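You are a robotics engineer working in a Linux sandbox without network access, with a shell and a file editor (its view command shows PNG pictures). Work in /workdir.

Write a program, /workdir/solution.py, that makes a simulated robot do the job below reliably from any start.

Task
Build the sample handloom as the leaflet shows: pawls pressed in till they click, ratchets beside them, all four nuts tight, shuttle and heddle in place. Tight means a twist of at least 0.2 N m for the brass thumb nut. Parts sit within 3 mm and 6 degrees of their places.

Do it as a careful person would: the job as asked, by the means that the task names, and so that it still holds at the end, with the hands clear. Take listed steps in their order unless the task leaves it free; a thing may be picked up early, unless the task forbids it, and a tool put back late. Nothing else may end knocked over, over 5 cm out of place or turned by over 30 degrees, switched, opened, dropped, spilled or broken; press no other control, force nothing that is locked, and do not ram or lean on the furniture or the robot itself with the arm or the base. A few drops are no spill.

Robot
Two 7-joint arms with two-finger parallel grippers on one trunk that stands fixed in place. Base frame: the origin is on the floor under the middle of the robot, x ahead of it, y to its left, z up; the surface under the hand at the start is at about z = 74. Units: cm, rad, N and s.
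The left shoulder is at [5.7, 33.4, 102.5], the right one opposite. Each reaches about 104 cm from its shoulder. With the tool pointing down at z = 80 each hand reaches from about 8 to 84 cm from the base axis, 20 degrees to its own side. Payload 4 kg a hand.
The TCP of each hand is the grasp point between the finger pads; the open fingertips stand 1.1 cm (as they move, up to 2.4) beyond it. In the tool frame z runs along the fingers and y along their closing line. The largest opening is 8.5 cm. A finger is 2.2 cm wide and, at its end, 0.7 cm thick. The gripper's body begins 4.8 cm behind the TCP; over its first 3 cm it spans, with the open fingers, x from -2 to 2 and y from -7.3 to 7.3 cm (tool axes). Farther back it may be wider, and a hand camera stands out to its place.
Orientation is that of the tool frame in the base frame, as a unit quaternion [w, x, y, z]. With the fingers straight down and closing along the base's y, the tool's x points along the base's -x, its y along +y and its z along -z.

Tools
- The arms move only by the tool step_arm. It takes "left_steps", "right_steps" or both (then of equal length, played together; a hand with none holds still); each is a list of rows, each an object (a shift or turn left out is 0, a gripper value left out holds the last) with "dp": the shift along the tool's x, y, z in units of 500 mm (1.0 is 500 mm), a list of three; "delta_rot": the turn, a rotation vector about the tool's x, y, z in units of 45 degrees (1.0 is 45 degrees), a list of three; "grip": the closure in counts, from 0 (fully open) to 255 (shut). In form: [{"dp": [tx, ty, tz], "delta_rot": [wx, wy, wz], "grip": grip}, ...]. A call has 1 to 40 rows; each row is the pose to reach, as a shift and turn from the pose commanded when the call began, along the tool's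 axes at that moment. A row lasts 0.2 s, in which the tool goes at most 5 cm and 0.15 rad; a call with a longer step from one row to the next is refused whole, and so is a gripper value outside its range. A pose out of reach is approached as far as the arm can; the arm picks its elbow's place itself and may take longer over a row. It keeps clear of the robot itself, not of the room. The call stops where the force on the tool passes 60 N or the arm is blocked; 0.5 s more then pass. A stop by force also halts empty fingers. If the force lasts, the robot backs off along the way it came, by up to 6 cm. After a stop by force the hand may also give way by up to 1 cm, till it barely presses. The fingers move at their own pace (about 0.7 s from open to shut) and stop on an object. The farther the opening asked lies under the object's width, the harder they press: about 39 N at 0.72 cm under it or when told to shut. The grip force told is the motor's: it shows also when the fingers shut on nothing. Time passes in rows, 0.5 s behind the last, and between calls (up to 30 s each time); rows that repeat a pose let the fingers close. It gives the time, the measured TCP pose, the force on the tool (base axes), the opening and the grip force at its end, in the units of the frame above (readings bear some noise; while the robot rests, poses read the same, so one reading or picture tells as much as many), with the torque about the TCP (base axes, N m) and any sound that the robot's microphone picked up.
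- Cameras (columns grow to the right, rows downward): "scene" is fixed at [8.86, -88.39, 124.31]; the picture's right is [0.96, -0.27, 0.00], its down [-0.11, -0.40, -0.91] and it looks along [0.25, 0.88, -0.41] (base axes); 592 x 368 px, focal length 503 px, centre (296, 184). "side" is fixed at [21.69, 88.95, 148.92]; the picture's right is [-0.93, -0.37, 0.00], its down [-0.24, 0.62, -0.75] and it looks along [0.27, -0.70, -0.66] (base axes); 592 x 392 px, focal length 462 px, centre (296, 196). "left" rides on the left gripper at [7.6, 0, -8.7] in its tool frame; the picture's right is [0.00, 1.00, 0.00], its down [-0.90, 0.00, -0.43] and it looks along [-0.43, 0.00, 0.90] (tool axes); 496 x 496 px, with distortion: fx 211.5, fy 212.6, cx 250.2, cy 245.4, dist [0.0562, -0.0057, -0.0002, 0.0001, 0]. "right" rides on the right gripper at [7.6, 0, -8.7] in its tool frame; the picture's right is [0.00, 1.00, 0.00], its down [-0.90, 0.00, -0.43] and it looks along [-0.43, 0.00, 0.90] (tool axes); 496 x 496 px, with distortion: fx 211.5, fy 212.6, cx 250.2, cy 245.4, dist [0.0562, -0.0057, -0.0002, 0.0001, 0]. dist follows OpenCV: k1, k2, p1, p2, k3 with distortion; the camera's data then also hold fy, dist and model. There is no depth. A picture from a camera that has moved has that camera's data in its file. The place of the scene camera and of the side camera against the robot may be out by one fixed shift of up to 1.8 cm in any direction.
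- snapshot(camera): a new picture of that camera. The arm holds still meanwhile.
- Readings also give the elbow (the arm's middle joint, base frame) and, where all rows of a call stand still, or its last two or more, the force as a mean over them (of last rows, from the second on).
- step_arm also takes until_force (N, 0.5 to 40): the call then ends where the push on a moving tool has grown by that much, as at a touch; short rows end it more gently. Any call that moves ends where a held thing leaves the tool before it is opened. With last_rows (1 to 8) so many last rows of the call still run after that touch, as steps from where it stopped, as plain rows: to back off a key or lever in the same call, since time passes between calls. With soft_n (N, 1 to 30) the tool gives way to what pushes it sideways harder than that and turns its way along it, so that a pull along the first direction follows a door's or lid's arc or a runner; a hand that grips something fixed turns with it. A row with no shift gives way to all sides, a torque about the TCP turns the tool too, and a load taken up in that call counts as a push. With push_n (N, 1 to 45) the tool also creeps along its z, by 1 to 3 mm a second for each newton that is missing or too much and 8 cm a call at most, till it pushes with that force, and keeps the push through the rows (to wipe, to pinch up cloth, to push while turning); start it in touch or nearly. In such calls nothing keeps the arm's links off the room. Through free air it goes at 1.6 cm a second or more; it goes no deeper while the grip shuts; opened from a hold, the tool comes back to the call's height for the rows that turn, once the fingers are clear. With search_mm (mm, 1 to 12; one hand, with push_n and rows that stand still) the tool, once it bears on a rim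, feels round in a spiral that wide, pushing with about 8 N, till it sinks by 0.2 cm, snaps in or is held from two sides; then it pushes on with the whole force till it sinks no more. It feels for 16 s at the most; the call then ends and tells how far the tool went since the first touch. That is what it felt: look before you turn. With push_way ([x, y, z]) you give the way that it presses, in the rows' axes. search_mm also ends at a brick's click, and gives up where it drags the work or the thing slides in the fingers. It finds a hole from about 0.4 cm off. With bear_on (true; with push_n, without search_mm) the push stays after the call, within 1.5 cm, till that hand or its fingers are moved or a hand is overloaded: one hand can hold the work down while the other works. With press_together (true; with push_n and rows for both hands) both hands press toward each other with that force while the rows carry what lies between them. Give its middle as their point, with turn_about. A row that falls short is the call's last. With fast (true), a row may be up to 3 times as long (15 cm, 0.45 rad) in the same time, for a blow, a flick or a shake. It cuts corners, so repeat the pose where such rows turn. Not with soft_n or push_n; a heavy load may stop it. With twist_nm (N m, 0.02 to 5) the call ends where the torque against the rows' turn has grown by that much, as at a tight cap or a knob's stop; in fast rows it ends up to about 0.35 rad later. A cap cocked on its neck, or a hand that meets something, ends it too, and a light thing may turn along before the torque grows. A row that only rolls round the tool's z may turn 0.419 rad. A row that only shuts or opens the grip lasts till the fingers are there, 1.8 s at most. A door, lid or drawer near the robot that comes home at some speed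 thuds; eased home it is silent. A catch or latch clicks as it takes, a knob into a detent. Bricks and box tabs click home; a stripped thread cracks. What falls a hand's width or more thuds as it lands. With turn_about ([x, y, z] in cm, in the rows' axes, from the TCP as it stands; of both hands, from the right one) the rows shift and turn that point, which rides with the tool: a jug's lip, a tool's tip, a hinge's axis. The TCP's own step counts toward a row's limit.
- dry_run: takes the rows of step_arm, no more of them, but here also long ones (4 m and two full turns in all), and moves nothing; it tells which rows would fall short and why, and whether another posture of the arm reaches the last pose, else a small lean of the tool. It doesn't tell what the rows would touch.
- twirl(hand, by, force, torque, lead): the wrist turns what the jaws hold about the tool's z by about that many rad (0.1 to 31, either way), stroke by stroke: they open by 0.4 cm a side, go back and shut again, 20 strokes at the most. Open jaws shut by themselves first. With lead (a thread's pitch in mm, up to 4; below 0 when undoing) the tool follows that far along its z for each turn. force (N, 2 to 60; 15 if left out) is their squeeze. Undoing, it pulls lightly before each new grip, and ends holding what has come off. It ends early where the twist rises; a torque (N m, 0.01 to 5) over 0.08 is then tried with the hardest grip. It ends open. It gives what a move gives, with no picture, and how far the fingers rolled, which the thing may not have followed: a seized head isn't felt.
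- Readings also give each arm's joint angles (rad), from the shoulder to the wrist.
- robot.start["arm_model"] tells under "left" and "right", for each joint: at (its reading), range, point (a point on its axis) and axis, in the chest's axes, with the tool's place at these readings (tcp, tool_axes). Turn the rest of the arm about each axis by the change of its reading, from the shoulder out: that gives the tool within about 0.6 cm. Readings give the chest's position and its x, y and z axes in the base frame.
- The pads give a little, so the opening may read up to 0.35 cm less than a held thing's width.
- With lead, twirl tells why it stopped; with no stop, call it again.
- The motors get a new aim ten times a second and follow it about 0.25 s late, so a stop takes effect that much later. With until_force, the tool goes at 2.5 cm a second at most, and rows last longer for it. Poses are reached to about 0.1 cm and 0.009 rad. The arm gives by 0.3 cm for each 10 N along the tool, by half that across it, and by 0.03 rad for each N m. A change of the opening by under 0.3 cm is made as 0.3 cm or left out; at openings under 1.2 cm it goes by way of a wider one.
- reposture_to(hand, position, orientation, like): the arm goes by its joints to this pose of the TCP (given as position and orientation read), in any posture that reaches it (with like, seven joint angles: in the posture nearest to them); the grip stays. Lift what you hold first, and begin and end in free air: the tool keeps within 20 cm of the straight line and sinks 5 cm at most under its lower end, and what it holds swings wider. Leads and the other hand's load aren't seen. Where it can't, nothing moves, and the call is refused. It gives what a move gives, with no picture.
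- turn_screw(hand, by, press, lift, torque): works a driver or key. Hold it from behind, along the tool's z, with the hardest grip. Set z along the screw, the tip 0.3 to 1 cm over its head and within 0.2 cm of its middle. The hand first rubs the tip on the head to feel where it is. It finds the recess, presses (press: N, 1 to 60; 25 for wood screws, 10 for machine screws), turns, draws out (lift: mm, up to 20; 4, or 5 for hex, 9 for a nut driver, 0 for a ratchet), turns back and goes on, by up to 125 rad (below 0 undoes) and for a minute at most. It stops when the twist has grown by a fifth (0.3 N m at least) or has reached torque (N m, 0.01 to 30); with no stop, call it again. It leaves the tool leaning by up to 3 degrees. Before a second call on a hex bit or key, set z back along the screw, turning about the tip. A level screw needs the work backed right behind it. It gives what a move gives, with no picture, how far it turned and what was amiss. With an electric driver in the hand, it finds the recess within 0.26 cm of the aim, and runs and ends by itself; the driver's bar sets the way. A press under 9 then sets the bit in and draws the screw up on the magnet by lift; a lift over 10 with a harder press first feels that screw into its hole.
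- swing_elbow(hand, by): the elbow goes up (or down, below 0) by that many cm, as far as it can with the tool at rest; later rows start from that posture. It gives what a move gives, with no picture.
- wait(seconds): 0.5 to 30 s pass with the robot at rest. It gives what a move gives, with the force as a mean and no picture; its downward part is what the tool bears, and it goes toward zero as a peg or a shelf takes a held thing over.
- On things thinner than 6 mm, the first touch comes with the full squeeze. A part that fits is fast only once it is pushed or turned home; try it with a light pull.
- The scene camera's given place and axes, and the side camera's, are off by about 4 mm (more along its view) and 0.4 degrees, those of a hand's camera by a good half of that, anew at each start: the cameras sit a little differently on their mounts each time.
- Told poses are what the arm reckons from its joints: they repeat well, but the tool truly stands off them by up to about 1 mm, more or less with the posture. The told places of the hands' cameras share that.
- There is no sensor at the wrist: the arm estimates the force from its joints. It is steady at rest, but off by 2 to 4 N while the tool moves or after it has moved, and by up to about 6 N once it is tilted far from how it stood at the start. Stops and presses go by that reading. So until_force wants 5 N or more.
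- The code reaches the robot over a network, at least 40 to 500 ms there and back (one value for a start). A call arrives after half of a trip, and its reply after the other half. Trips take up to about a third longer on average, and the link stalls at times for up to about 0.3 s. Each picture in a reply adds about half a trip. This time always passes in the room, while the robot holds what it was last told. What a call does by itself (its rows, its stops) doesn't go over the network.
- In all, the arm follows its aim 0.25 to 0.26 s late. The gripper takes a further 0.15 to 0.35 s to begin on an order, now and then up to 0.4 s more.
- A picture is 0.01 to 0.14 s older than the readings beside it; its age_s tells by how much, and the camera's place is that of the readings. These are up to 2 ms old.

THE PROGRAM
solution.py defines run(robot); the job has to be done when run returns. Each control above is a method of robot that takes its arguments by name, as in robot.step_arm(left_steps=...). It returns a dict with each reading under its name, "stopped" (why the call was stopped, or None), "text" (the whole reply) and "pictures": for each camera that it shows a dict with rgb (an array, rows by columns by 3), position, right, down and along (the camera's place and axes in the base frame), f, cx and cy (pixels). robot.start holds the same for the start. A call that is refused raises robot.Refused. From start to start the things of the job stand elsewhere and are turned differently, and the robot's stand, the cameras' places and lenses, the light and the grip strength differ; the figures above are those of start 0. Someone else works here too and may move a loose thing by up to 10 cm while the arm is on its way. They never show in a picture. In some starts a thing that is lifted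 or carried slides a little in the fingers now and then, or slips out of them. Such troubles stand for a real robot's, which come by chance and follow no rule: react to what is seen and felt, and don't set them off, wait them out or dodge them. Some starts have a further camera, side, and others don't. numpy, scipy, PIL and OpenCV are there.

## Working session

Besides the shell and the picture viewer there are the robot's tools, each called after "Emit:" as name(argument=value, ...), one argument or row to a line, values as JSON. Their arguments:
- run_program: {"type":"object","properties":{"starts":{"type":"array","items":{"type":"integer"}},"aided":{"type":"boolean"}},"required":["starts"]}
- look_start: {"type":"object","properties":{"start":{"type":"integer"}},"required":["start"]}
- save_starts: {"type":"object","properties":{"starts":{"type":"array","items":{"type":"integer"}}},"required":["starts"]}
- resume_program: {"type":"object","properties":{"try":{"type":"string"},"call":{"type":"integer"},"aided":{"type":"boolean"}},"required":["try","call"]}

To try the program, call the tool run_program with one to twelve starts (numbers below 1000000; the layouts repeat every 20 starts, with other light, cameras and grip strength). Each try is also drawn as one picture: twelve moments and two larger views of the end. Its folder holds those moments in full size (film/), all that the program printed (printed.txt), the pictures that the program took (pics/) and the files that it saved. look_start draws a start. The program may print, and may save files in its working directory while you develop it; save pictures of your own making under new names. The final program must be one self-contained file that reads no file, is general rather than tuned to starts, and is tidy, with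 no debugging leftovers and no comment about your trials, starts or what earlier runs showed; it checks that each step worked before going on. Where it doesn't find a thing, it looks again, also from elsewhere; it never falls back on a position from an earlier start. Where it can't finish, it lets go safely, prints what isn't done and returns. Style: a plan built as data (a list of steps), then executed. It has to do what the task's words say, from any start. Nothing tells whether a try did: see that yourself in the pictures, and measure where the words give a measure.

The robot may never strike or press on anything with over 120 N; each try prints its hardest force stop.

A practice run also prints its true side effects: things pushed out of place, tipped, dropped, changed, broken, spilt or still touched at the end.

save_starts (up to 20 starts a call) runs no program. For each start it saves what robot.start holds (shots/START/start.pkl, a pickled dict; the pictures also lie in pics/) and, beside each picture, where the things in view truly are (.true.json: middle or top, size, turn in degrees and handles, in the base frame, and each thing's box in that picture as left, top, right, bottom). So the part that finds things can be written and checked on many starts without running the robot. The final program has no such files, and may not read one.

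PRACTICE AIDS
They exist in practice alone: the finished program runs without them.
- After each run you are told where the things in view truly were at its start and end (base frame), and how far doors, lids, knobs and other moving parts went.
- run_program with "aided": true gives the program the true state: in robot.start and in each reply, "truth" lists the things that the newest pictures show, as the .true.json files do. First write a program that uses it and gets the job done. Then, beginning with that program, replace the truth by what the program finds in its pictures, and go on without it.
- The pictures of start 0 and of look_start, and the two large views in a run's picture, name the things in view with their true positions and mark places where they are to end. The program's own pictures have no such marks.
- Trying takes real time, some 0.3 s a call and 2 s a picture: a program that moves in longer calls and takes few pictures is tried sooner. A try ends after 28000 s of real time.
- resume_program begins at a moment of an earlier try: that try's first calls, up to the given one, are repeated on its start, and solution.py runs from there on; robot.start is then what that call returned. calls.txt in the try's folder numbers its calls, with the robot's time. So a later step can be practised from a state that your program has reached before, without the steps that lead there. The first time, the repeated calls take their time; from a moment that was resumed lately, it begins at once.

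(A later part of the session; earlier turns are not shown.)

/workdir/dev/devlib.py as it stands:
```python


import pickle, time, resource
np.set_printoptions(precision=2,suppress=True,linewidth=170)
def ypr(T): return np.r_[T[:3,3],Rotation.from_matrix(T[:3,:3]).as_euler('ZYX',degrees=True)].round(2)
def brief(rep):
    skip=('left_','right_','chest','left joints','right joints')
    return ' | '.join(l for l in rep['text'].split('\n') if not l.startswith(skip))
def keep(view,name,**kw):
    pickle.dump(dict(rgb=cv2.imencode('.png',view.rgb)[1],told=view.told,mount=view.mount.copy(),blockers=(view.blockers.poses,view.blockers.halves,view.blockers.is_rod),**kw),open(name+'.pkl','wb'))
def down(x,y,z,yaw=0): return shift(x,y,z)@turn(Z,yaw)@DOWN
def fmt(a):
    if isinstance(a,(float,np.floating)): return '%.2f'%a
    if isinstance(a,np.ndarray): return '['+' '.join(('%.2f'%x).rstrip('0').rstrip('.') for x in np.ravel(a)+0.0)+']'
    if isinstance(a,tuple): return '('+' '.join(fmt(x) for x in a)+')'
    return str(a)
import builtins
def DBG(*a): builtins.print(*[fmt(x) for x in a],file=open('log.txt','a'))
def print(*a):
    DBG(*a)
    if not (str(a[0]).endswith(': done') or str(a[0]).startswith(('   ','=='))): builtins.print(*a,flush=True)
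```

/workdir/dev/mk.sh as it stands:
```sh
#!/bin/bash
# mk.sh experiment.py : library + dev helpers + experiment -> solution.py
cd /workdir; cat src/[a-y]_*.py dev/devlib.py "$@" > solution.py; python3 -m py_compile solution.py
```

```bash
cd /workdir; cat dev/t_sim.py | head -70; (time OMP_NUM_THREADS=1 timeout 560 python3 -W ignore dev/t_sim.py 0 7 13) 2>&1 | tail -20 | cut -c1-200
```

```text
exec(open('/workdir/dev/dbg.py').read());exec(open('/workdir/dev/gt.py').read());exec(open('/workdir/dev/fake.py').read())
def brief(r): return ''
KN={'bearing':BEARINGS,'post':POSTS,'cheek':CHEEKS,'nut':NUTS,'pawl':PAWLS,'heddle':HEDDLES,'shuttle':SHUTTLES,'cloth':CLOTH_BEAMS,'warp':WARP_BEAMS,'green':CLOTH_BEAMS,'cream':WARP_BEAMS}
def fit_pose(views,shape,guess,*a,**k): return Fit(guess,0.8,100)
def rate_pose(views,shape,T,*a): return Fit(T,0.8,100)
def settle(kind,views,g,*a): return Fit(g[0],0.8,100)
def fit_mount(v,s,T,*a): return T
def traced(v,s,*a): return s
def believable(*a): return True
def clearest(v,*a): return v
class S2(Sim):
    def gripped(s,n,w):
        s.h[n]['w']=w if w>0 or not s.want else s.want
    want=0
    def step_arm(s,**k):
        r=Sim.step_arm(s,**k)
        if 'push_n' in k: r['text']='heard: snap'
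        return r
    def twirl(s,hand,**k):
        s.t+=160;r=s.reply();r['text']='rose to the torque';r['fingers rolled']=38;return r
def _lower(s,goal,*a): s.hand.move(s.tool_for(goal),0.3);return True
Builder.lower=_lower
_mv=Hand.move
def mv(s,T,step_cm=4.0,**o): return _mv(s,shift(0,0,1)@T if o.get('until_force')==7 and step_cm==0.15 else T,step_cm,**o)
Hand.move=mv
FLAT='-flat' in sys.argv;sys.argv=[a for a in sys.argv if a!='-flat']
if FLAT: PLAN[:]=[s for s in PLAN if not s.kind.small or s.kind is POSTS]
_inst=Builder.install
def inst(s,step):
    if FLAT and step.kind in (CHEEKS,HEDDLES):
        p=min((p for p in s.loose if p.kind is step.kind),key=lambda p:p.pose[1,3]);sol=s.solids(p).floors(False)
        for _ in range(3000):
            T=shift(p.pose[0,3]+rng.normal(0,3),p.pose[1,3]+rng.normal(0,5),74.8+(1 if p.kind is CHEEKS else 0.6))@turn(Z,rng.normal(0,15)+90*(p.kind is HEDDLES)+180*rng.integers(2))@p.kind.rests[1]
            if sol.room(apply(T,p.kind.shape.skin))>0.05: p.pose=T;p.handled=True;log.append('<flat %s>'%ypr(T)[[0,1,3]].round());break
    return _inst(s,step)
Builder.install=inst
V='-v' in sys.argv
for k in [int(a) for a in sys.argv[1:] if a!='-v'] or range(20):
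    t0=time.process_time();R=S2(k);G=gt(k)
    C=np.mean([T[:3,3] for n,_,T,_ in G if n=='pawl'],0)+(17,9.8,0);B=shift(C[0],C[1],BASE_Z)
    P=[]
    for n,sh,T,tl in G:
        if any(m==n and norm(T[:3,3]-U[:3,3])<0.5 for m,U in P): continue
        if n=='post' and tl>60: T=T@turn(X,90)
        P.append((n,T))
    nuts=[T for n,T in P if n=='nut'];rng=np.random.default_rng(k)
    while sum(n=='nut' for n,_ in P)<4:
        T=shift(C[0]+rng.uniform(-18,10),C[1]+rng.uniform(-43,-38),75.6)
        if all(norm(T[:3,3]-U[:3,3])>3.5 for n,U in P): P.append(('nut',T))
    def hunt(wanted,views,region,solids):
        if wanted[0] is BASES: return [(BASES,Fit(B,0.8,100))]
        return [(KN[n],Fit(T,0.8,100)) for n,T in P if KN[n] in wanted][:len(wanted)]
    log=[]
    def DBG(*a):
        if a[0]=='move':
            log.append('%s:%s%s%.1f'%(''.join(w[0] for w in a[1].split()),a[2][0].upper(),'' if a[3] else '*',a[4]))
            if V: print(a)
        if a[0]=='shift base': log.append('shift%s %.1f'%(a[1][:2].round(1),a[2]));R.want=5.5
    _take=Builder.__dict__.get('_take',Builder.close_on);Builder._take=_take
    def take(s,part,move,views): R.want=move.grasp.hold.width;return _take(s,part,move,views)
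    Builder.close_on=take
    import io,contextlib;o=io.StringIO()
    with contextlib.redirect_stdout(sys.stdout if V else o): run(R)
    print(k,C[:2].round(1),'t%.0f cpu%.0f'%(R.t,time.process_time()-t0),R.n,' '.join(log),[l for l in o.getvalue().split('\n') if l and not l.endswith('done')][:4],flush=True)
0 [44.5  7.3] t1565 cpu34 {'rep': 0, 'pic': 174, 'short': 0} bp:R0.1 fp:R0.1 lc:R0.4 rc:L1.9 wb:L0.6 cb:L0.6 blbb:L2.0 flbb:L2.7 brbb:L3.1 frbb:L8.0 bln:R0.4 fln:R0.1 brn:R0.6 frn:R2.8 lhb:L2.2 rhb:L*
7 [44.5  2.3] t1524 cpu28 {'rep': 2, 'pic': 169, 'short': 0} bp:L0.1 fp:L0.1 lc:L0.2 rc:L1.9 wb:L0.6 cb:R0.6 blbb:L1.3 flbb:L2.3 brbb:L3.1 frbb:L5.9 bln:R0.0 fln:R0.5 brn:R1.2 frn:R2.8 lhb:L0.1 rhb:L0
13 [49.5  7.3] t1541 cpu29 {'rep': 0, 'pic': 174, 'short': 0} bp:L0.1 fp:L0.1 lc:L0.2 rc:L1.9 wb:L0.6 cb:L0.6 blbb:L0.3 flbb:L1.0 brbb:L2.8 frbb:L5.0 bln:R*3.0 bln:L0.0 fln:R0.1 brn:R0.5 frn:R1.2 lhb:

real	1m32.654s
user	1m31.814s
sys	0m0.671s
```

```bash
cd /workdir; dev/mk.sh dev/log.py
```

```text
(no output)
```

Emit:
run_program(
  starts=[142,145,146,151,153,154,156,159,161],
  aided=true,
)

```text
start 142: the program ran to its end; ended at 2150 s after 831 calls; force stops 0; side effects: none; picture: runs/025_start142/film.png
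truly, at the start (base frame, cm): loom cheek middle [64.5, 25.0, 77.3], turned -90.0 degrees; heddle block middle [74.2, 43.5, 77.7], turned -122.0 degrees; loom cheek middle [64.5, 30.2, 77.3], turned -90.0 degrees; heddle block middle [84.0, 40.3, 76.7], turned 43.0 degrees; warp beam middle [61.2, -13.9, 77.2], turned -90.0 degrees; cloth beam middle [61.2, -21.6, 77.2], turned -90.0 degrees; bearing block middle [54.7, 41.1, 75.5], turned -148.0 degrees; bearing block middle [50.1, 50.4, 75.3], turned 63.0 degrees; bearing block middle [47.6, 44.2, 75.5], turned 118.0 degrees; bearing block middle [65.5, 46.5, 75.5], turned -90.0 degrees; rigid heddle middle [64.5, 35.5, 79.2], turned 0.0 degrees; orange stick shuttle middle [64.5, -28.5, 76.2], turned 0.0 degrees; ratchet pawl middle [47.5, 0.5, 78.0], turned -90.0 degrees; ratchet pawl middle [47.5, -5.5, 78.0], turned -90.0 degrees; brass thumb nut middle [50.5, -36.1, 75.6], turned 164.0 degrees; brass thumb nut middle [55.0, -40.2, 74.8], turned 169.0 degrees
truly, at the end (base frame, cm): loom cheek middle [62.1, 19.0, 78.9], turned -90.0 degrees; heddle block middle [62.2, -4.0, 82.9], turned -90.0 degrees; loom cheek middle [62.2, -3.9, 78.9], turned -90.0 degrees; heddle block middle [62.0, 19.0, 82.9], turned 90.0 degrees; warp beam middle [72.1, 5.9, 81.1], turned -180.0 degrees; cloth beam middle [52.1, 5.9, 81.1], turned -180.0 degrees; bearing block middle [71.1, -3.9, 82.1], turned -88.0 degrees; bearing block middle [53.4, -4.0, 82.1], turned 91.0 degrees; bearing block middle [53.2, 18.9, 82.1], turned 90.0 degrees; bearing block middle [71.0, 19.1, 82.1], turned -88.0 degrees; rigid heddle middle [62.1, 7.5, 86.6], turned 90.0 degrees; orange stick shuttle middle [58.3, 7.4, 81.1], turned -90.0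 degrees; ratchet pawl middle [69.3, -6.6, 78.3], turned -89.0 degrees; ratchet pawl middle [55.2, -6.6, 78.3], turned -90.0 degrees; brass thumb nut middle [54.9, 19.0, 83.6], turned -146.0 degrees; brass thumb nut middle [69.3, 19.0, 83.6], turned -171.0 degrees
cloth beam: the cloth beam is not in its place
front right nut: the thumb nut is no longer where it was
A heddle block is no longer where it was.

start 145: the program ran to its end; ended at 2102 s after 774 calls; force stops 0; side effects: none; picture: runs/025_start145/film.png
truly, at the start (base frame, cm): loom cheek middle [64.5, 20.0, 77.3], turned -90.0 degrees; heddle block middle [84.4, 40.5, 75.0], turned 63.0 degrees; loom cheek middle [64.5, 25.2, 77.3], turned -90.0 degrees; heddle block middle [81.6, 32.3, 76.7], turned 26.0 degrees; warp beam middle [61.2, -18.9, 77.2], turned -90.0 degrees; cloth beam middle [61.2, -26.6, 77.2], turned -90.0 degrees; bearing block middle [56.0, 36.0, 75.5], turned 90.0 degrees; bearing block middle [57.7, 43.2, 75.5], turned 132.0 degrees; bearing block middle [48.4, 37.1, 75.5], turned -99.0 degrees; bearing block middle [65.5, 41.5, 75.5], turned -90.0 degrees; rigid heddle middle [64.5, 30.5, 79.2], turned 0.0 degrees; orange stick shuttle middle [64.5, -33.5, 76.2], turned 0.0 degrees; ratchet pawl middle [47.5, -4.5, 78.0], turned -90.0 degrees; ratchet pawl middle [47.5, -10.5, 78.0], turned -90.0 degrees; brass thumb nut middle [51.4, -44.4, 75.1], turned -161.0 degrees; brass thumb nut middle [57.0, -38.2, 75.6], turned 58.0 degrees
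truly, at the end (base frame, cm): loom cheek middle [62.6, 14.3, 78.9], turned -89.0 degrees; heddle block middle [63.1, -8.7, 82.9], turned -89.0 degrees; loom cheek middle [63.0, -8.7, 78.9], turned -90.0 degrees; heddle block middle [62.6, 14.3, 82.9], turned 91.0 degrees; warp beam middle [72.9, 1.2, 81.1], turned -179.0 degrees; cloth beam middle [52.9, 0.9, 81.1], turned -179.0 degrees; bearing block middle [54.2, -9.0, 82.1], turned 92.0 degrees; bearing block middle [53.8, 14.1, 82.1], turned 91.0 degrees; bearing block middle [72.0, -8.5, 82.1], turned -88.0 degrees; bearing block middle [71.5, 14.5, 82.1], turned -88.0 degrees; rigid heddle middle [62.9, 2.9, 86.6], turned -89.0 degrees; orange stick shuttle middle [59.1, 2.7, 81.1], turned -89.0 degrees; ratchet pawl middle [70.2, -11.2, 78.3], turned -89.0 degrees; ratchet pawl middle [56.1, -11.5, 78.3], turned -89.0 degrees; brass thumb nut middle [55.9, -8.9, 83.6], turned 164.0 degrees; brass thumb nut middle [69.9, 14.4, 83.6], turned 50.0 degrees
back right bearing block: a bearing block slipped out of the left hand

start 146: the program ran to its end; ended at 2208 s after 773 calls; force stops 0; side effects: none; picture: runs/025_start146/film.png
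truly, at the start (base frame, cm): loom cheek middle [49.5, 20.0, 77.3], turned -90.0 degrees; heddle block middle [32.2, 23.7, 77.5], turned 15.0 degrees; loom cheek middle [49.5, 25.2, 77.3], turned -90.0 degrees; heddle block middle [67.8, 25.7, 76.7], turned 136.0 degrees; warp beam middle [46.2, -18.9, 77.2], turned -90.0 degrees; cloth beam middle [46.2, -26.6, 77.2], turned -90.0 degrees; bearing block middle [41.3, 35.5, 75.5], turned -153.0 degrees; bearing block middle [33.6, 45.0, 75.3], turned -73.0 degrees; bearing block middle [52.7, 37.2, 75.5], turned -60.0 degrees; bearing block middle [30.9, 30.5, 75.5], turned 33.0 degrees; rigid heddle middle [49.5, 30.5, 79.2], turned 0.0 degrees; orange stick shuttle middle [49.5, -33.5, 76.2], turned 0.0 degrees; ratchet pawl middle [32.5, -4.5, 78.0], turned -90.0 degrees; ratchet pawl middle [32.5, -10.5, 78.0], turned -90.0 degrees; brass thumb nut middle [41.8, -45.2, 74.8], turned -5.0 degrees; brass thumb nut middle [48.3, -38.0, 75.6], turned 118.0 degrees
truly, at the end (base frame, cm): loom cheek middle [49.0, 13.8, 78.9], turned -90.0 degrees; heddle block middle [48.9, 13.8, 82.9], turned 90.0 degrees; loom cheek middle [49.0, -9.4, 78.9], turned -90.0 degrees; heddle block middle [49.0, -9.3, 82.9], turned -90.0 degrees; warp beam middle [59.0, 0.6, 81.1], turned -180.0 degrees; cloth beam middle [39.0, 0.7, 81.1], turned 180.0 degrees; bearing block middle [58.0, -9.3, 82.1], turned -90.0 degrees; bearing block middle [40.1, 13.7, 82.1], turned 90.0 degrees; bearing block middle [40.2, -9.2, 82.1], turned 89.0 degrees; bearing block middle [57.9, 13.7, 82.1], turned -90.0 degrees; rigid heddle middle [49.0, 2.4, 86.6], turned -90.0 degrees; orange stick shuttle middle [45.2, 2.3, 81.1], turned 90.0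 degrees; ratchet pawl middle [56.1, -11.9, 78.3], turned -90.0 degrees; ratchet pawl middle [42.0, -11.9, 78.3], turned -90.0 degrees; brass thumb nut middle [56.2, 13.7, 83.6], turned -14.0 degrees; brass thumb nut middle [56.3, -9.3, 83.6], turned 109.0 degrees
cloth beam: the cloth beam is not in its place
cloth beam: the cloth beam is not in its place
back left bearing block: the bearing block is no longer where it was
warp beam: it has come out of its place
back right bearing block: the fingers do not get round the bearing block
A bearing block is no longer where it was.

start 151: the program ran to its end; ended at 2044 s after 686 calls; force stops 0; side effects: none; picture: runs/025_start151/film.png
truly, at the start (base frame, cm): loom cheek middle [44.5, 15.0, 77.3], turned -90.0 degrees; heddle block middle [54.5, 31.0, 77.7], turned 90.0 degrees; loom cheek middle [44.5, 20.2, 77.3], turned -90.0 degrees; heddle block middle [49.7, 38.1, 77.5], turned -51.0 degrees; warp beam middle [41.2, -23.9, 77.2], turned -90.0 degrees; cloth beam middle [41.2, -31.6, 77.2], turned -90.0 degrees; bearing block middle [34.4, 34.2, 75.5], turned 140.0 degrees; bearing block middle [23.8, 18.2, 75.5], turned 55.0 degrees; bearing block middle [47.6, 30.4, 75.5], turned 90.0 degrees; bearing block middle [41.2, 39.2, 75.5], turned -147.0 degrees; rigid heddle middle [44.5, 25.5, 79.2], turned 0.0 degrees; orange stick shuttle middle [44.5, -38.5, 76.2], turned 0.0 degrees; ratchet pawl middle [27.5, -9.5, 78.0], turned -90.0 degrees; ratchet pawl middle [27.5, -15.5, 78.0], turned -90.0 degrees; brass thumb nut middle [37.0, -45.0, 75.6], turned -90.0 degrees; brass thumb nut middle [43.0, -45.0, 75.6], turned -90.0 degrees
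truly, at the end (base frame, cm): loom cheek middle [44.7, 8.4, 78.9], turned -92.0 degrees; heddle block middle [44.7, 8.4, 82.9], turned 88.0 degrees; loom cheek middle [44.0, -14.7, 78.9], turned -92.0 degrees; heddle block middle [44.0, -14.7, 82.9], turned -92.0 degrees; warp beam middle [54.3, -5.0, 81.1], turned 178.0 degrees; cloth beam middle [34.3, -4.5, 81.1], turned 178.0 degrees; bearing block middle [35.7, 8.5, 82.1], turned 89.0 degrees; bearing block middle [52.9, -15.0, 82.1], turned -91.0 degrees; bearing block middle [35.1, -14.4, 82.1], turned 89.0 degrees; bearing block middle [53.6, 8.1, 82.1], turned -92.0 degrees; rigid heddle middle [44.4, -3.1, 86.6], turned 88.0 degrees; orange stick shuttle middle [40.6, -3.0, 81.1], turned 88.0 degrees; ratchet pawl middle [51.0, -17.5, 78.3], turned -91.0 degrees; ratchet pawl middle [36.9, -17.0, 78.3], turned -92.0 degrees; brass thumb nut middle [36.8, -14.4, 83.6], turned -103.0 degrees; brass thumb nut middle [51.8, 8.1, 83.6], turned -100.0 degrees
cloth beam: the cloth beam is not in its place
front right bearing block: the bearing block is no longer where it was
A bearing block is no longer where it was.

start 153: the program ran to its end; ended at 1890 s after 651 calls; force stops 0; side effects: none; picture: runs/025_start153/film.png
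truly, at the start (base frame, cm): loom cheek middle [49.5, 25.0, 77.3], turned -90.0 degrees; heddle block middle [32.9, 44.2, 77.5], turned -42.0 degrees; loom cheek middle [49.5, 30.2, 77.3], turned -90.0 degrees; heddle block middle [67.5, 48.2, 76.7], turned -55.0 degrees; warp beam middle [46.2, -13.9, 77.2], turned -90.0 degrees; cloth beam middle [46.2, -21.6, 77.2], turned -90.0 degrees; bearing block middle [39.1, 41.7, 75.5], turned 116.0 degrees; bearing block middle [40.0, 48.5, 75.5], turned -93.0 degrees; bearing block middle [51.0, 40.3, 75.5], turned 132.0 degrees; bearing block middle [30.8, 33.4, 75.5], turned -141.0 degrees; rigid heddle middle [49.5, 35.5, 79.2], turned 0.0 degrees; orange stick shuttle middle [49.5, -28.5, 76.2], turned 0.0 degrees; ratchet pawl middle [32.5, 0.5, 78.0], turned -90.0 degrees; ratchet pawl middle [32.5, -5.5, 78.0], turned -90.0 degrees; brass thumb nut middle [35.6, -39.5, 74.9], turned -10.0 degrees; brass thumb nut middle [47.1, -39.9, 74.8], turned -93.0 degrees
truly, at the end (base frame, cm): loom cheek middle [49.3, 18.7, 78.9], turned -91.0 degrees; heddle block middle [49.0, -4.2, 82.9], turned -91.0 degrees; loom cheek middle [49.0, -4.2, 78.9], turned -91.0 degrees; heddle block middle [49.3, 18.7, 82.9], turned 89.0 degrees; warp beam middle [59.1, 5.5, 81.1], turned 179.0 degrees; cloth beam middle [39.1, 5.7, 81.1], turned 179.0 degrees; bearing block middle [40.5, 18.8, 82.1], turned 90.0 degrees; bearing block middle [58.3, 18.7, 82.1], turned -91.0 degrees; bearing block middle [57.9, -4.3, 82.1], turned -91.0 degrees; bearing block middle [40.2, -4.2, 82.1], turned 90.0 degrees; rigid heddle middle [49.2, 7.3, 86.6], turned 89.0 degrees; orange stick shuttle middle [45.2, 7.4, 81.1], turned 90.0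 degrees; ratchet pawl middle [42.0, -6.8, 78.3], turned -91.0 degrees; ratchet pawl middle [56.1, -6.9, 78.3], turned -91.0 degrees; brass thumb nut middle [41.8, -4.2, 83.6], turned -26.0 degrees; brass thumb nut middle [56.2, -4.3, 83.6], turned -104.0 degrees

start 154: the program ran to its end; ended at 1933 s after 703 calls; force stops 0; side effects: none; picture: runs/025_start154/film.png
truly, at the start (base frame, cm): loom cheek middle [49.5, 20.0, 77.3], turned -90.0 degrees; heddle block middle [42.4, 35.4, 77.5], turned -115.0 degrees; loom cheek middle [59.6, 26.8, 77.3], turned -93.0 degrees; heddle block middle [67.9, 37.7, 76.7], turned 124.0 degrees; warp beam middle [46.2, -18.9, 77.2], turned -90.0 degrees; cloth beam middle [46.2, -26.6, 77.2], turned -90.0 degrees; bearing block middle [31.9, 37.1, 75.5], turned 36.0 degrees; bearing block middle [28.8, 17.6, 75.5], turned 83.0 degrees; bearing block middle [52.8, 35.2, 75.5], turned -136.0 degrees; bearing block middle [30.9, 29.7, 75.5], turned -34.0 degrees; rigid heddle middle [49.5, 30.5, 79.2], turned 0.0 degrees; orange stick shuttle middle [49.5, -33.5, 76.2], turned 0.0 degrees; ratchet pawl middle [32.5, -4.5, 78.0], turned -90.0 degrees; ratchet pawl middle [32.5, -10.5, 78.0], turned -90.0 degrees; brass thumb nut middle [41.8, -42.3, 75.6], turned 0.0 degrees; brass thumb nut middle [48.1, -38.6, 75.6], turned -17.0 degrees
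truly, at the end (base frame, cm): loom cheek middle [49.6, 14.0, 78.9], turned -90.0 degrees; heddle block middle [49.6, -9.0, 82.9], turned -90.0 degrees; loom cheek middle [49.6, -9.0, 78.9], turned -90.0 degrees; heddle block middle [49.6, 14.0, 82.9], turned 90.0 degrees; warp beam middle [59.6, 0.8, 81.1], turned -180.0 degrees; cloth beam middle [39.6, 0.9, 81.1], turned -180.0 degrees; bearing block middle [58.4, 14.0, 82.1], turned -91.0 degrees; bearing block middle [40.7, 13.9, 82.1], turned 90.0 degrees; bearing block middle [58.4, -9.0, 82.1], turned -89.0 degrees; bearing block middle [40.6, -9.1, 82.1], turned 90.0 degrees; rigid heddle middle [49.6, 2.4, 86.6], turned 90.0 degrees; orange stick shuttle middle [45.9, 2.5, 81.1], turned 90.0 degrees; ratchet pawl middle [42.5, -11.6, 78.3], turned -90.0 degrees; ratchet pawl middle [56.6, -11.6, 78.3], turned 0.0 degrees; brass thumb nut middle [42.4, -9.0, 83.6], turned -20.0 degrees; brass thumb nut middle [42.4, 14.0, 83.6], turned -27.0 degrees
cloth beam: the cloth beam is not in its place
cloth beam: the cloth beam is not in its place

start 156: the program ran to its end; ended at 2101 s after 705 calls; force stops 0; side effects: none; picture: runs/025_start156/film.png
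truly, at the start (base frame, cm): loom cheek middle [64.5, 10.0, 77.3], turned -90.0 degrees; heddle block middle [73.8, 23.4, 77.5], turned 88.0 degrees; loom cheek middle [64.5, 15.2, 77.3], turned -90.0 degrees; heddle block middle [84.5, 28.6, 76.7], turned -145.0 degrees; warp beam middle [61.2, -28.9, 77.2], turned -90.0 degrees; cloth beam middle [61.2, -36.6, 77.2], turned -90.0 degrees; bearing block middle [52.5, 30.8, 75.5], turned 79.0 degrees; bearing block middle [46.2, 21.6, 75.5], turned -76.0 degrees; bearing block middle [47.2, 12.2, 75.5], turned 73.0 degrees; bearing block middle [64.8, 32.4, 75.5], turned -150.0 degrees; rigid heddle middle [64.5, 20.5, 79.2], turned 0.0 degrees; orange stick shuttle middle [64.5, -43.5, 76.2], turned 0.0 degrees; ratchet pawl middle [47.5, -14.5, 78.0], turned -90.0 degrees; ratchet pawl middle [47.5, -20.5, 78.0], turned -90.0 degrees; brass thumb nut middle [50.0, -50.1, 75.6], turned 26.0 degrees; brass thumb nut middle [56.5, -54.5, 75.1], turned -75.0 degrees
truly, at the end (base frame, cm): loom cheek middle [61.5, 5.7, 78.9], turned -90.0 degrees; heddle block middle [61.5, 5.7, 82.9], turned 90.0 degrees; loom cheek middle [61.4, -17.3, 78.9], turned -90.0 degrees; heddle block middle [61.4, -17.3, 82.9], turned -90.0 degrees; warp beam middle [71.5, -7.4, 81.1], turned 180.0 degrees; cloth beam middle [51.4, -7.4, 81.1], turned 180.0 degrees; bearing block middle [52.7, 5.8, 82.1], turned 89.0 degrees; bearing block middle [70.5, 5.7, 82.1], turned -90.0 degrees; bearing block middle [52.4, -17.2, 82.1], turned 90.0 degrees; bearing block middle [70.2, -17.3, 82.1], turned -90.0 degrees; rigid heddle middle [61.5, -5.8, 86.6], turned 90.0 degrees; orange stick shuttle middle [57.6, -5.7, 81.1], turned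 90.0 degrees; ratchet pawl middle [54.3, -19.8, 78.3], turned -90.0 degrees; ratchet pawl middle [68.4, -19.9, 78.3], turned -91.0 degrees; brass thumb nut middle [68.8, 5.7, 83.6], turned 16.0 degrees; brass thumb nut middle [54.2, -17.2, 83.6], turned -81.0 degrees
front left bearing block: the bearing block is no longer where it was
A bearing block is no longer where it was.

start 159: the program ran to its end; ended at 2022 s after 735 calls; force stops 0; side effects: none; picture: runs/025_start159/film.png
truly, at the start (base frame, cm): loom cheek middle [44.5, 15.0, 77.3], turned -90.0 degrees; heddle block middle [60.7, 37.6, 75.2], turned -143.0 degrees; loom cheek middle [44.5, 20.2, 77.3], turned -90.0 degrees; heddle block middle [63.9, 35.0, 76.7], turned 114.0 degrees; warp beam middle [41.2, -23.9, 77.2], turned -90.0 degrees; cloth beam middle [41.2, -31.6, 77.2], turned -90.0 degrees; bearing block middle [30.8, 31.4, 75.5], turned 120.0 degrees; bearing block middle [39.1, 40.9, 75.1], turned -103.0 degrees; bearing block middle [39.7, 31.4, 75.5], turned 179.0 degrees; bearing block middle [27.0, 13.1, 75.5], turned -59.0 degrees; rigid heddle middle [44.5, 25.5, 79.2], turned 0.0 degrees; orange stick shuttle middle [44.5, -38.5, 76.2], turned 0.0 degrees; ratchet pawl middle [27.5, -9.5, 78.0], turned -90.0 degrees; ratchet pawl middle [27.5, -15.5, 78.0], turned -90.0 degrees; brass thumb nut middle [32.0, -49.4, 74.9], turned 26.0 degrees; brass thumb nut middle [43.3, -48.3, 75.6], turned 177.0 degrees
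truly, at the end (base frame, cm): loom cheek middle [44.7, 8.7, 78.9], turned -90.0 degrees; heddle block middle [44.9, -14.3, 82.9], turned -89.0 degrees; loom cheek middle [44.9, -14.3, 78.9], turned -89.0 degrees; heddle block middle [44.6, 8.8, 82.9], turned 90.0 degrees; warp beam middle [54.8, -4.2, 81.1], turned -180.0 degrees; cloth beam middle [34.8, -4.5, 81.1], turned -180.0 degrees; bearing block middle [53.8, -14.3, 82.1], turned -89.0 degrees; bearing block middle [35.8, -14.4, 82.1], turned 91.0 degrees; bearing block middle [35.7, 8.6, 82.1], turned 91.0 degrees; bearing block middle [53.6, 8.8, 82.1], turned -89.0 degrees; rigid heddle middle [44.8, -2.7, 86.6], turned -89.0 degrees; orange stick shuttle middle [41.0, -2.9, 81.1], turned 91.0 degrees; ratchet pawl middle [51.9, -16.8, 78.3], turned -89.0 degrees; ratchet pawl middle [37.8, -16.9, 78.3], turned -89.0 degrees; brass thumb nut middle [37.6, -14.3, 83.6], turned 26.0 degrees; brass thumb nut middle [51.8, 8.8, 83.6], turned 164.0 degrees
cloth beam: the cloth beam is not in its place
back right nut: the thumb nut is no longer where it was
A thumb nut is no longer where it was.

start 161: the program ran to its end; ended at 1983 s after 672 calls; force stops 0; side effects: none; picture: runs/025_start161/film.png
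truly, at the start (base frame, cm): loom cheek middle [43.8, 16.2, 77.3], turned -88.0 degrees; heddle block middle [54.7, 33.7, 77.7], turned -143.0 degrees; loom cheek middle [44.5, 20.2, 77.3], turned -90.0 degrees; heddle block middle [61.1, 30.8, 76.7], turned -169.0 degrees; warp beam middle [41.1, -23.9, 77.2], turned -90.0 degrees; cloth beam middle [41.1, -31.6, 77.2], turned -90.0 degrees; bearing block middle [27.3, 20.8, 75.5], turned 104.0 degrees; bearing block middle [32.3, 36.6, 75.5], turned -19.0 degrees; bearing block middle [45.4, 29.9, 75.5], turned 80.0 degrees; bearing block middle [26.1, 30.2, 75.5], turned -128.0 degrees; rigid heddle middle [44.5, 25.5, 79.2], turned 0.0 degrees; orange stick shuttle middle [44.5, -38.5, 76.2], turned 0.0 degrees; ratchet pawl middle [27.5, -9.5, 78.0], turned -90.0 degrees; ratchet pawl middle [27.5, -15.5, 78.0], turned -90.0 degrees; brass thumb nut middle [32.5, -49.3, 75.1], turned -15.0 degrees; brass thumb nut middle [39.0, -48.3, 75.6], turned -118.0 degrees
truly, at the end (base frame, cm): loom cheek middle [44.5, 8.5, 78.9], turned -91.0 degrees; heddle block middle [44.3, -14.6, 82.9], turned -91.0 degrees; loom cheek middle [44.3, -14.6, 78.9], turned -91.0 degrees; heddle block middle [44.5, 8.5, 82.9], turned 89.0 degrees; warp beam middle [54.3, -4.7, 81.1], turned 180.0 degrees; cloth beam middle [34.4, -4.5, 81.1], turned 179.0 degrees; bearing block middle [35.7, 8.5, 82.1], turned 89.0 degrees; bearing block middle [53.5, 8.3, 82.1], turned -91.0 degrees; bearing block middle [35.5, -14.5, 82.1], turned 89.0 degrees; bearing block middle [53.3, -14.7, 82.1], turned -91.0 degrees; rigid heddle middle [44.4, -3.0, 86.6], turned 89.0 degrees; orange stick shuttle middle [40.5, -3.1, 81.1], turned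 -91.0 degrees; ratchet pawl middle [51.4, -17.2, 78.3], turned -91.0 degrees; ratchet pawl middle [37.3, -17.1, 78.3], turned -91.0 degrees; brass thumb nut middle [51.5, -14.6, 83.6], turned -32.0 degrees; brass thumb nut middle [37.3, 8.5, 83.6], turned -131.0 degrees
```

```bash
cd /workdir; for d in runs/025_*; do echo $d $(grep -c ': done' $d/log.txt) $(grep -v '^ \|^time\|^==\|^move\|^examined\|^found\|^calib\|done$\|^shift' $d/log.txt | wc -l) $(grep '^time' $d/log.txt | tail -1); done; for d in runs/025_*; do echo $d; awk '/^move cloth beam/{p=1} /^move back left/{p=0} p' $d/log.txt | grep 'move\|lowered\|pushed\|searched\|confirm\|not in' | cut -c1-130; done
```

```text
runs/025_start142 18 3 time 2126.50 cpu 186.88 MB 277
runs/025_start145 18 1 time 2081.90 cpu 91.94 MB 273
runs/025_start146 19 6 time 2186.80 cpu 77.80 MB 272
runs/025_start151 18 3 time 2013.50 cpu 88.24 MB 273
runs/025_start153 18 0 time 1869.20 cpu 68.70 MB 273
runs/025_start154 18 2 time 1914.20 cpu 74.64 MB 273
runs/025_start156 18 2 time 2063.00 cpu 86.15 MB 271
runs/025_start159 18 3 time 1993.30 cpu 103.17 MB 270
runs/025_start161 18 0 time 1952.70 cpu 114.27 MB 273
runs/025_start142
move cloth beam right True 0.55 [61.65 -21.27 78.71 179.93 -0.04 180] [52.13 5.51 82.59 90.86 0 -180] (0 -2 0) 4.45
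  lowered [-0.03 0.03 0.55] [-1.4 2.1 0.3]
  pushed [-0.03 0.03 0.56]
  searched [-0.04 -0.15 -0.07] he right tool went since the first touch: [-0.03, -0.16, -0.61] | stopped in row 3 (right hand): it
  confirm cloth beam [0.2 0.01 -0.14] [-0.05 -0.19 -0.11] 0.66 357
  confirm cloth beam [0.32 0 0.13] [-0.04 -0.33 -0.08] 0.69 567
  confirm cloth beam [0.31 0.01 0.2] [-0.04 -0.32 -0.07] 0.73 762
cloth beam: the cloth beam is not in its place
  confirm warp beam [-0.34 0 -0.46] [-0.04 -0.1 -0.03] 0.61 496
  confirm cloth beam [0.28 0 -0.01] [-0.02 -0.37 -0.14] 0.63 350
  confirm cloth beam [0.3 0 0.07] [-0.03 -0.35 -0.1] 0.67 546
  confirm cloth beam [0.29 0 0.05] [-0.02 -0.34 -0.1] 0.64 737
move cloth beam left True 0.15 [52.1 5.43 82.6 91.04 -0.04 180] [52.2 5.53 82.59 90.82 0 -180] (0 -2 0) 4.45
  lowered [0.02 0.03 -0.04] [-1.4 -0.7 -1.2]
  confirm cloth beam [0.27 0 0] [-0.05 -0.06 -0.09] 0.75 356
runs/025_start145
move cloth beam right True 0.55 [61.85 -26.63 78.63 -179.9 0 -180] [53.24 0.57 82.59 91.28 0 -180] (0 -2 0) 4.45
  lowered [0.07 0.06 0.55] [-0.4 -0.1 2.1]
  pushed [0.07 0.06 0.55]
  searched [-0.09 -0.05 0.01] he right tool went since the first touch: [-0.15, -0.06, -0.52] | stopped in row 3 (right hand): it 
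  confirm cloth beam [0.13 0 -0.02] [-0.08 -0.07 -0.12] 0.76 366
runs/025_start146
move cloth beam left True 0.76 [46.81 -26.44 78.54 0.15 -0.02 170] [39.46 0.24 82.59 -89.52 0 180] (0 -2 0) 4.45
  lowered [-0.01 0.03 0.78] [1.9 -1.7 -1.7]
  pushed [0.05 0.02 0.5]
  searched [0.15 -0.32 -0.26] he left tool went since the first touch: [0.08, -0.22, -0.62] | stopped in row 3 (left hand): it san
  confirm cloth beam [-0.08 0 0.26] [0.11 -0.43 0.04] 0.61 355
  confirm cloth beam [0.03 0 0.19] [0.09 -0.39 -0.02] 0.73 573
  confirm cloth beam [0.02 0 0.16] [0.09 -0.38 -0.02] 0.73 753
cloth beam: the cloth beam is not in its place
  confirm warp beam [-0.14 0 -0.11] [0.03 -0.14 -0.02] 0.72 615
  confirm cloth beam [0 0 0.31] [0.04 -0.39 -0.04] 0.85 268
  confirm cloth beam [0.15 0 0.12] [0.05 -0.37 -0.04] 0.83 480
  confirm cloth beam [0.09 0 0.11] [0.06 -0.36 -0.05] 0.80 658
move cloth beam right True 0.15 [39.57 -0.12 82.57 90.54 -0.02 180] [39.47 0.24 82.59 90.5 0 180] (0 -2 0) 4.45
  lowered [0.02 0.04 0.56] [0.4 0.2 0.2]
  pushed [0.06 0.04 0.55]
  searched [0.15 -0.34 -0.09] he right tool went since the first touch: [0.11, -0.38, -0.63] | stopped in row 3 (right hand): it s
  confirm cloth beam [-0.13 0 -0.1] [0.11 -0.33 -0.12] 0.78 358
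  confirm cloth beam [-0.06 0 0.07] [0.09 -0.36 -0.08] 0.77 560
  confirm cloth beam [-0.05 0 0.07] [0.1 -0.36 -0.07] 0.79 767
cloth beam: the cloth beam is not in its place
  confirm warp beam [-0.24 0 -0.22] [0.02 -0.14 -0.06] 0.65 470
  confirm cloth beam [0.07 0 0.11] [0.06 -0.36 -0.05] 0.84 390
  confirm cloth beam [0.04 0 0.09] [0.09 -0.36 -0.07] 0.83 602
  confirm cloth beam [0.03 0 0.1] [0.09 -0.36 -0.06] 0.82 807
move cloth beam left True 0.69 [39.85 -0.13 82.54 90.46 -0.03 -170] [39.51 0.29 82.59 90.39 0 180] (0 -2 0) 4.45
  lowered [-0.02 0.03 0.52] [0.5 1 -0.4]
  pushed [0.02 -0.03 0.35]
  searched [-0.4 -0.03 -0.16] he left tool went since the first touch: [-0.42, -0.01, -0.12]
  confirm cloth beam [0.02 0 0.19] [-0.09 -0.03 -0.07] 0.77 342
runs/025_start151
move cloth beam right True 0.56 [41.56 -31.51 78.65 -180 -0.02 180] [34.07 -4.78 82.59 88.63 0 180] (0 -2 0) 4.45
  lowered [0.02 0.01 0.58] [1.3 0.3 1.3]
  pushed [0.02 0.01 0.57]
  searched [0.13 -0.39 -0.15] he right tool went since the first touch: [0.12, -0.33, -0.61] | stopped in row 3 (right hand): it s
  confirm cloth beam [-0.07 0 0.19] [0.12 -0.39 0.05] 0.76 344
  confirm cloth beam [-0.06 0 0.15] [0.12 -0.39 0.04] 0.76 543
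  confirm cloth beam [-0.03 0 0.1] [0.09 -0.39 -0.03] 0.75 748
cloth beam: the cloth beam is not in its place
  confirm warp beam [-0.03 0 -0.36] [0.06 -0.01 -0.09] 0.81 335
move cloth beam left True 0.15 [34.24 -5.24 82.54 -91.18 -0.02 -180] [34.13 -4.87 82.59 -91.32 0 -180] (0 -2 0) 4.45
  lowered [0.02 0.03 0.49] [-0.2 -0.8 -1.6]
  pushed [0.06 -0.09 -0.02]
  confirm cloth beam [-0.03 0 -0.08] [0.04 -0.13 -0.09] 0.70 373
runs/025_start153
move cloth beam left True 0.56 [46.65 -21.53 78.65 0.14 0.03 180] [39.39 5.42 82.59 -90.04 0 -180] (0 -2 0) 4.45
  lowered [0.04 -0.03 0.53] [2.3 1 0.6]
  pushed [0.05 -0.04 0.53]
  searched [-0.1 -0.14 -0.16] he left tool went since the first touch: [-0.13, -0.05, -0.61] | stopped in row 3 (left hand): it sa
  confirm cloth beam [0.04 0 -0.11] [-0.08 -0.08 -0.09] 0.64 370
runs/025_start154
move cloth beam left True 0.76 [46.79 -26.22 78.56 0.11 0.01 170] [39.62 0.6 82.59 -89.88 0 -180] (0 -2 0) 4.45
  lowered [0.03 0.02 0.47] [1.2 0.2 2.3]
  pushed [0.01 0.06 0.47]
  searched [0.08 -0.25 -0.26] he left tool went since the first touch: [0.08, -0.22, -0.61] | stopped in row 3 (left hand): it san
  confirm cloth beam [0.2 0 0.16] [0.07 -0.36 -0.05] 0.57 360
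  confirm cloth beam [0.18 0 0.16] [0.07 -0.34 -0.04] 0.62 550
  confirm cloth beam [0.19 0 0.11] [0.06 -0.3 -0.04] 0.73 762
cloth beam: the cloth beam is not in its place
  confirm warp beam [0.15 0 -0.27] [0.02 -0.08 -0.02] 0.82 451
  confirm cloth beam [0.2 0 0.01] [0.04 -0.22 -0.02] 0.82 371
  confirm cloth beam [0.17 0 -0.05] [0.05 -0.23 -0.02] 0.82 584
  confirm cloth beam [0.19 -0.01 0.09] [0.05 -0.29 -0.02] 0.81 789
move cloth beam right True 0.15 [39.66 0.35 82.59 90.13 -0.01 180] [39.61 0.62 82.59 90.07 0 180] (0 -2 0) 4.45
  lowered [0.05 0.02 0.61] [-1.1 -2.2 2.4]
  pushed [0.05 0.02 0.6]
  searched [0.08 -0.31 -0.1] he right tool went since the first touch: [0.03, -0.25, -0.6] | stopped in row 3 (right hand): it san
  confirm cloth beam [-0.14 0 0.28] [0.08 -0.4 0.05] 0.64 349
  confirm cloth beam [-0.11 0 0.11] [0.07 -0.32 0] 0.78 561
  confirm cloth beam [-0.11 0 0.13] [0.06 -0.33 0.01] 0.77 760
cloth beam: the cloth beam is not in its place
  confirm warp beam [0.23 0 0.06] [0.02 -0.14 -0.02] 0.76 476
  confirm cloth beam [-0.03 0 0.21] [0.07 -0.35 0.02] 0.72 373
  confirm cloth beam [-0.03 0 0.1] [0.06 -0.34 0.02] 0.74 571
  confirm cloth beam [-0.05 0 0.17] [0.07 -0.34 0.01] 0.75 752
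move cloth beam left True 0.67 [39.98 0.3 82.53 90.05 -0.02 -170] [39.63 0.6 82.59 90.09 0 180] (0 -2 0) 4.45
  lowered [0.02 0.02 0.54] [1.2 0 3]
  pushed [0.02 -0.02 0.53]
  searched [-0.04 -0.02 -0.1] he left tool went since the first touch: [-0.04, 0.05, -0.6] | stopped in row 3 (left hand): it sank
  confirm cloth beam [0.2 0 0.21] [0.09 -0.05 0.01] 0.72 347
runs/025_start156
move cloth beam right True 0.56 [61.81 -36.65 78.68 0.31 0.01 180] [51.9 -7.83 82.59 -89.73 0 180] (0 -2 0) 4.45
  lowered [0.08 0.01 0.58] [-0.3 -3 2.4]
  pushed [0.09 0.01 0.57]
  searched [-0.05 -0.09 -0.1] he right tool went since the first touch: [-0.12, -0.04, -0.59] | stopped in row 3 (right hand): it 
  confirm cloth beam [0.02 0 -0.12] [-0.05 -0.11 -0.09] 0.68 376
runs/025_start159
move cloth beam right True 0.56 [41.74 -31.46 78.68 -179.89 0 180] [34.79 -4.71 82.59 90.61 0 -180] (0 -2 0) 4.45
  lowered [0.01 0.06 0.62] [0.9 0.1 2.1]
  pushed [0.02 0.07 0.61]
  searched [0.12 -0.46 -0.14] he right tool went since the first touch: [0.06, -0.44, -0.65] | stopped in row 3 (right hand): it s
  confirm cloth beam [-0.08 0 -0.15] [0.07 -0.4 -0.1] 0.69 362
  confirm cloth beam [-0.08 0 -0.08] [0.06 -0.39 -0.08] 0.78 561
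  confirm cloth beam [-0.06 0 -0.07] [0.06 -0.38 -0.06] 0.79 762
cloth beam: the cloth beam is not in its place
  confirm warp beam [-0.15 0 -0.34] [0.05 -0.03 -0.02] 0.76 419
move cloth beam left True 0.15 [34.86 -5.13 82.55 -89.4 0.02 180] [34.77 -4.73 82.59 -89.4 0 -180] (0 -2 0) 4.45
  lowered [0.01 -0.02 0.53] [0.8 2 0.9]
  pushed [-0.03 -0.06 0.16]
  confirm cloth beam [-0.05 0 0] [0.03 -0.06 -0.02] 0.70 375
runs/025_start161
move cloth beam right True 0.56 [41.6 -31.46 78.7 -179.94 -0.03 -180] [34.37 -5.13 82.59 90.15 0 -180] (0 -2 0) 4.45
  lowered [0.01 0.01 0.59] [-1.6 0.7 0.6]
  pushed [0.01 0.02 0.56]
  searched [-0.09 0.11 -0.19] he right tool went since the first touch: [-0.1, 0.16, -0.65] | stopped in row 3 (right hand): it sa
  confirm cloth beam [0.24 0 -0.25] [-0.12 0.01 -0.11] 0.70 353
```

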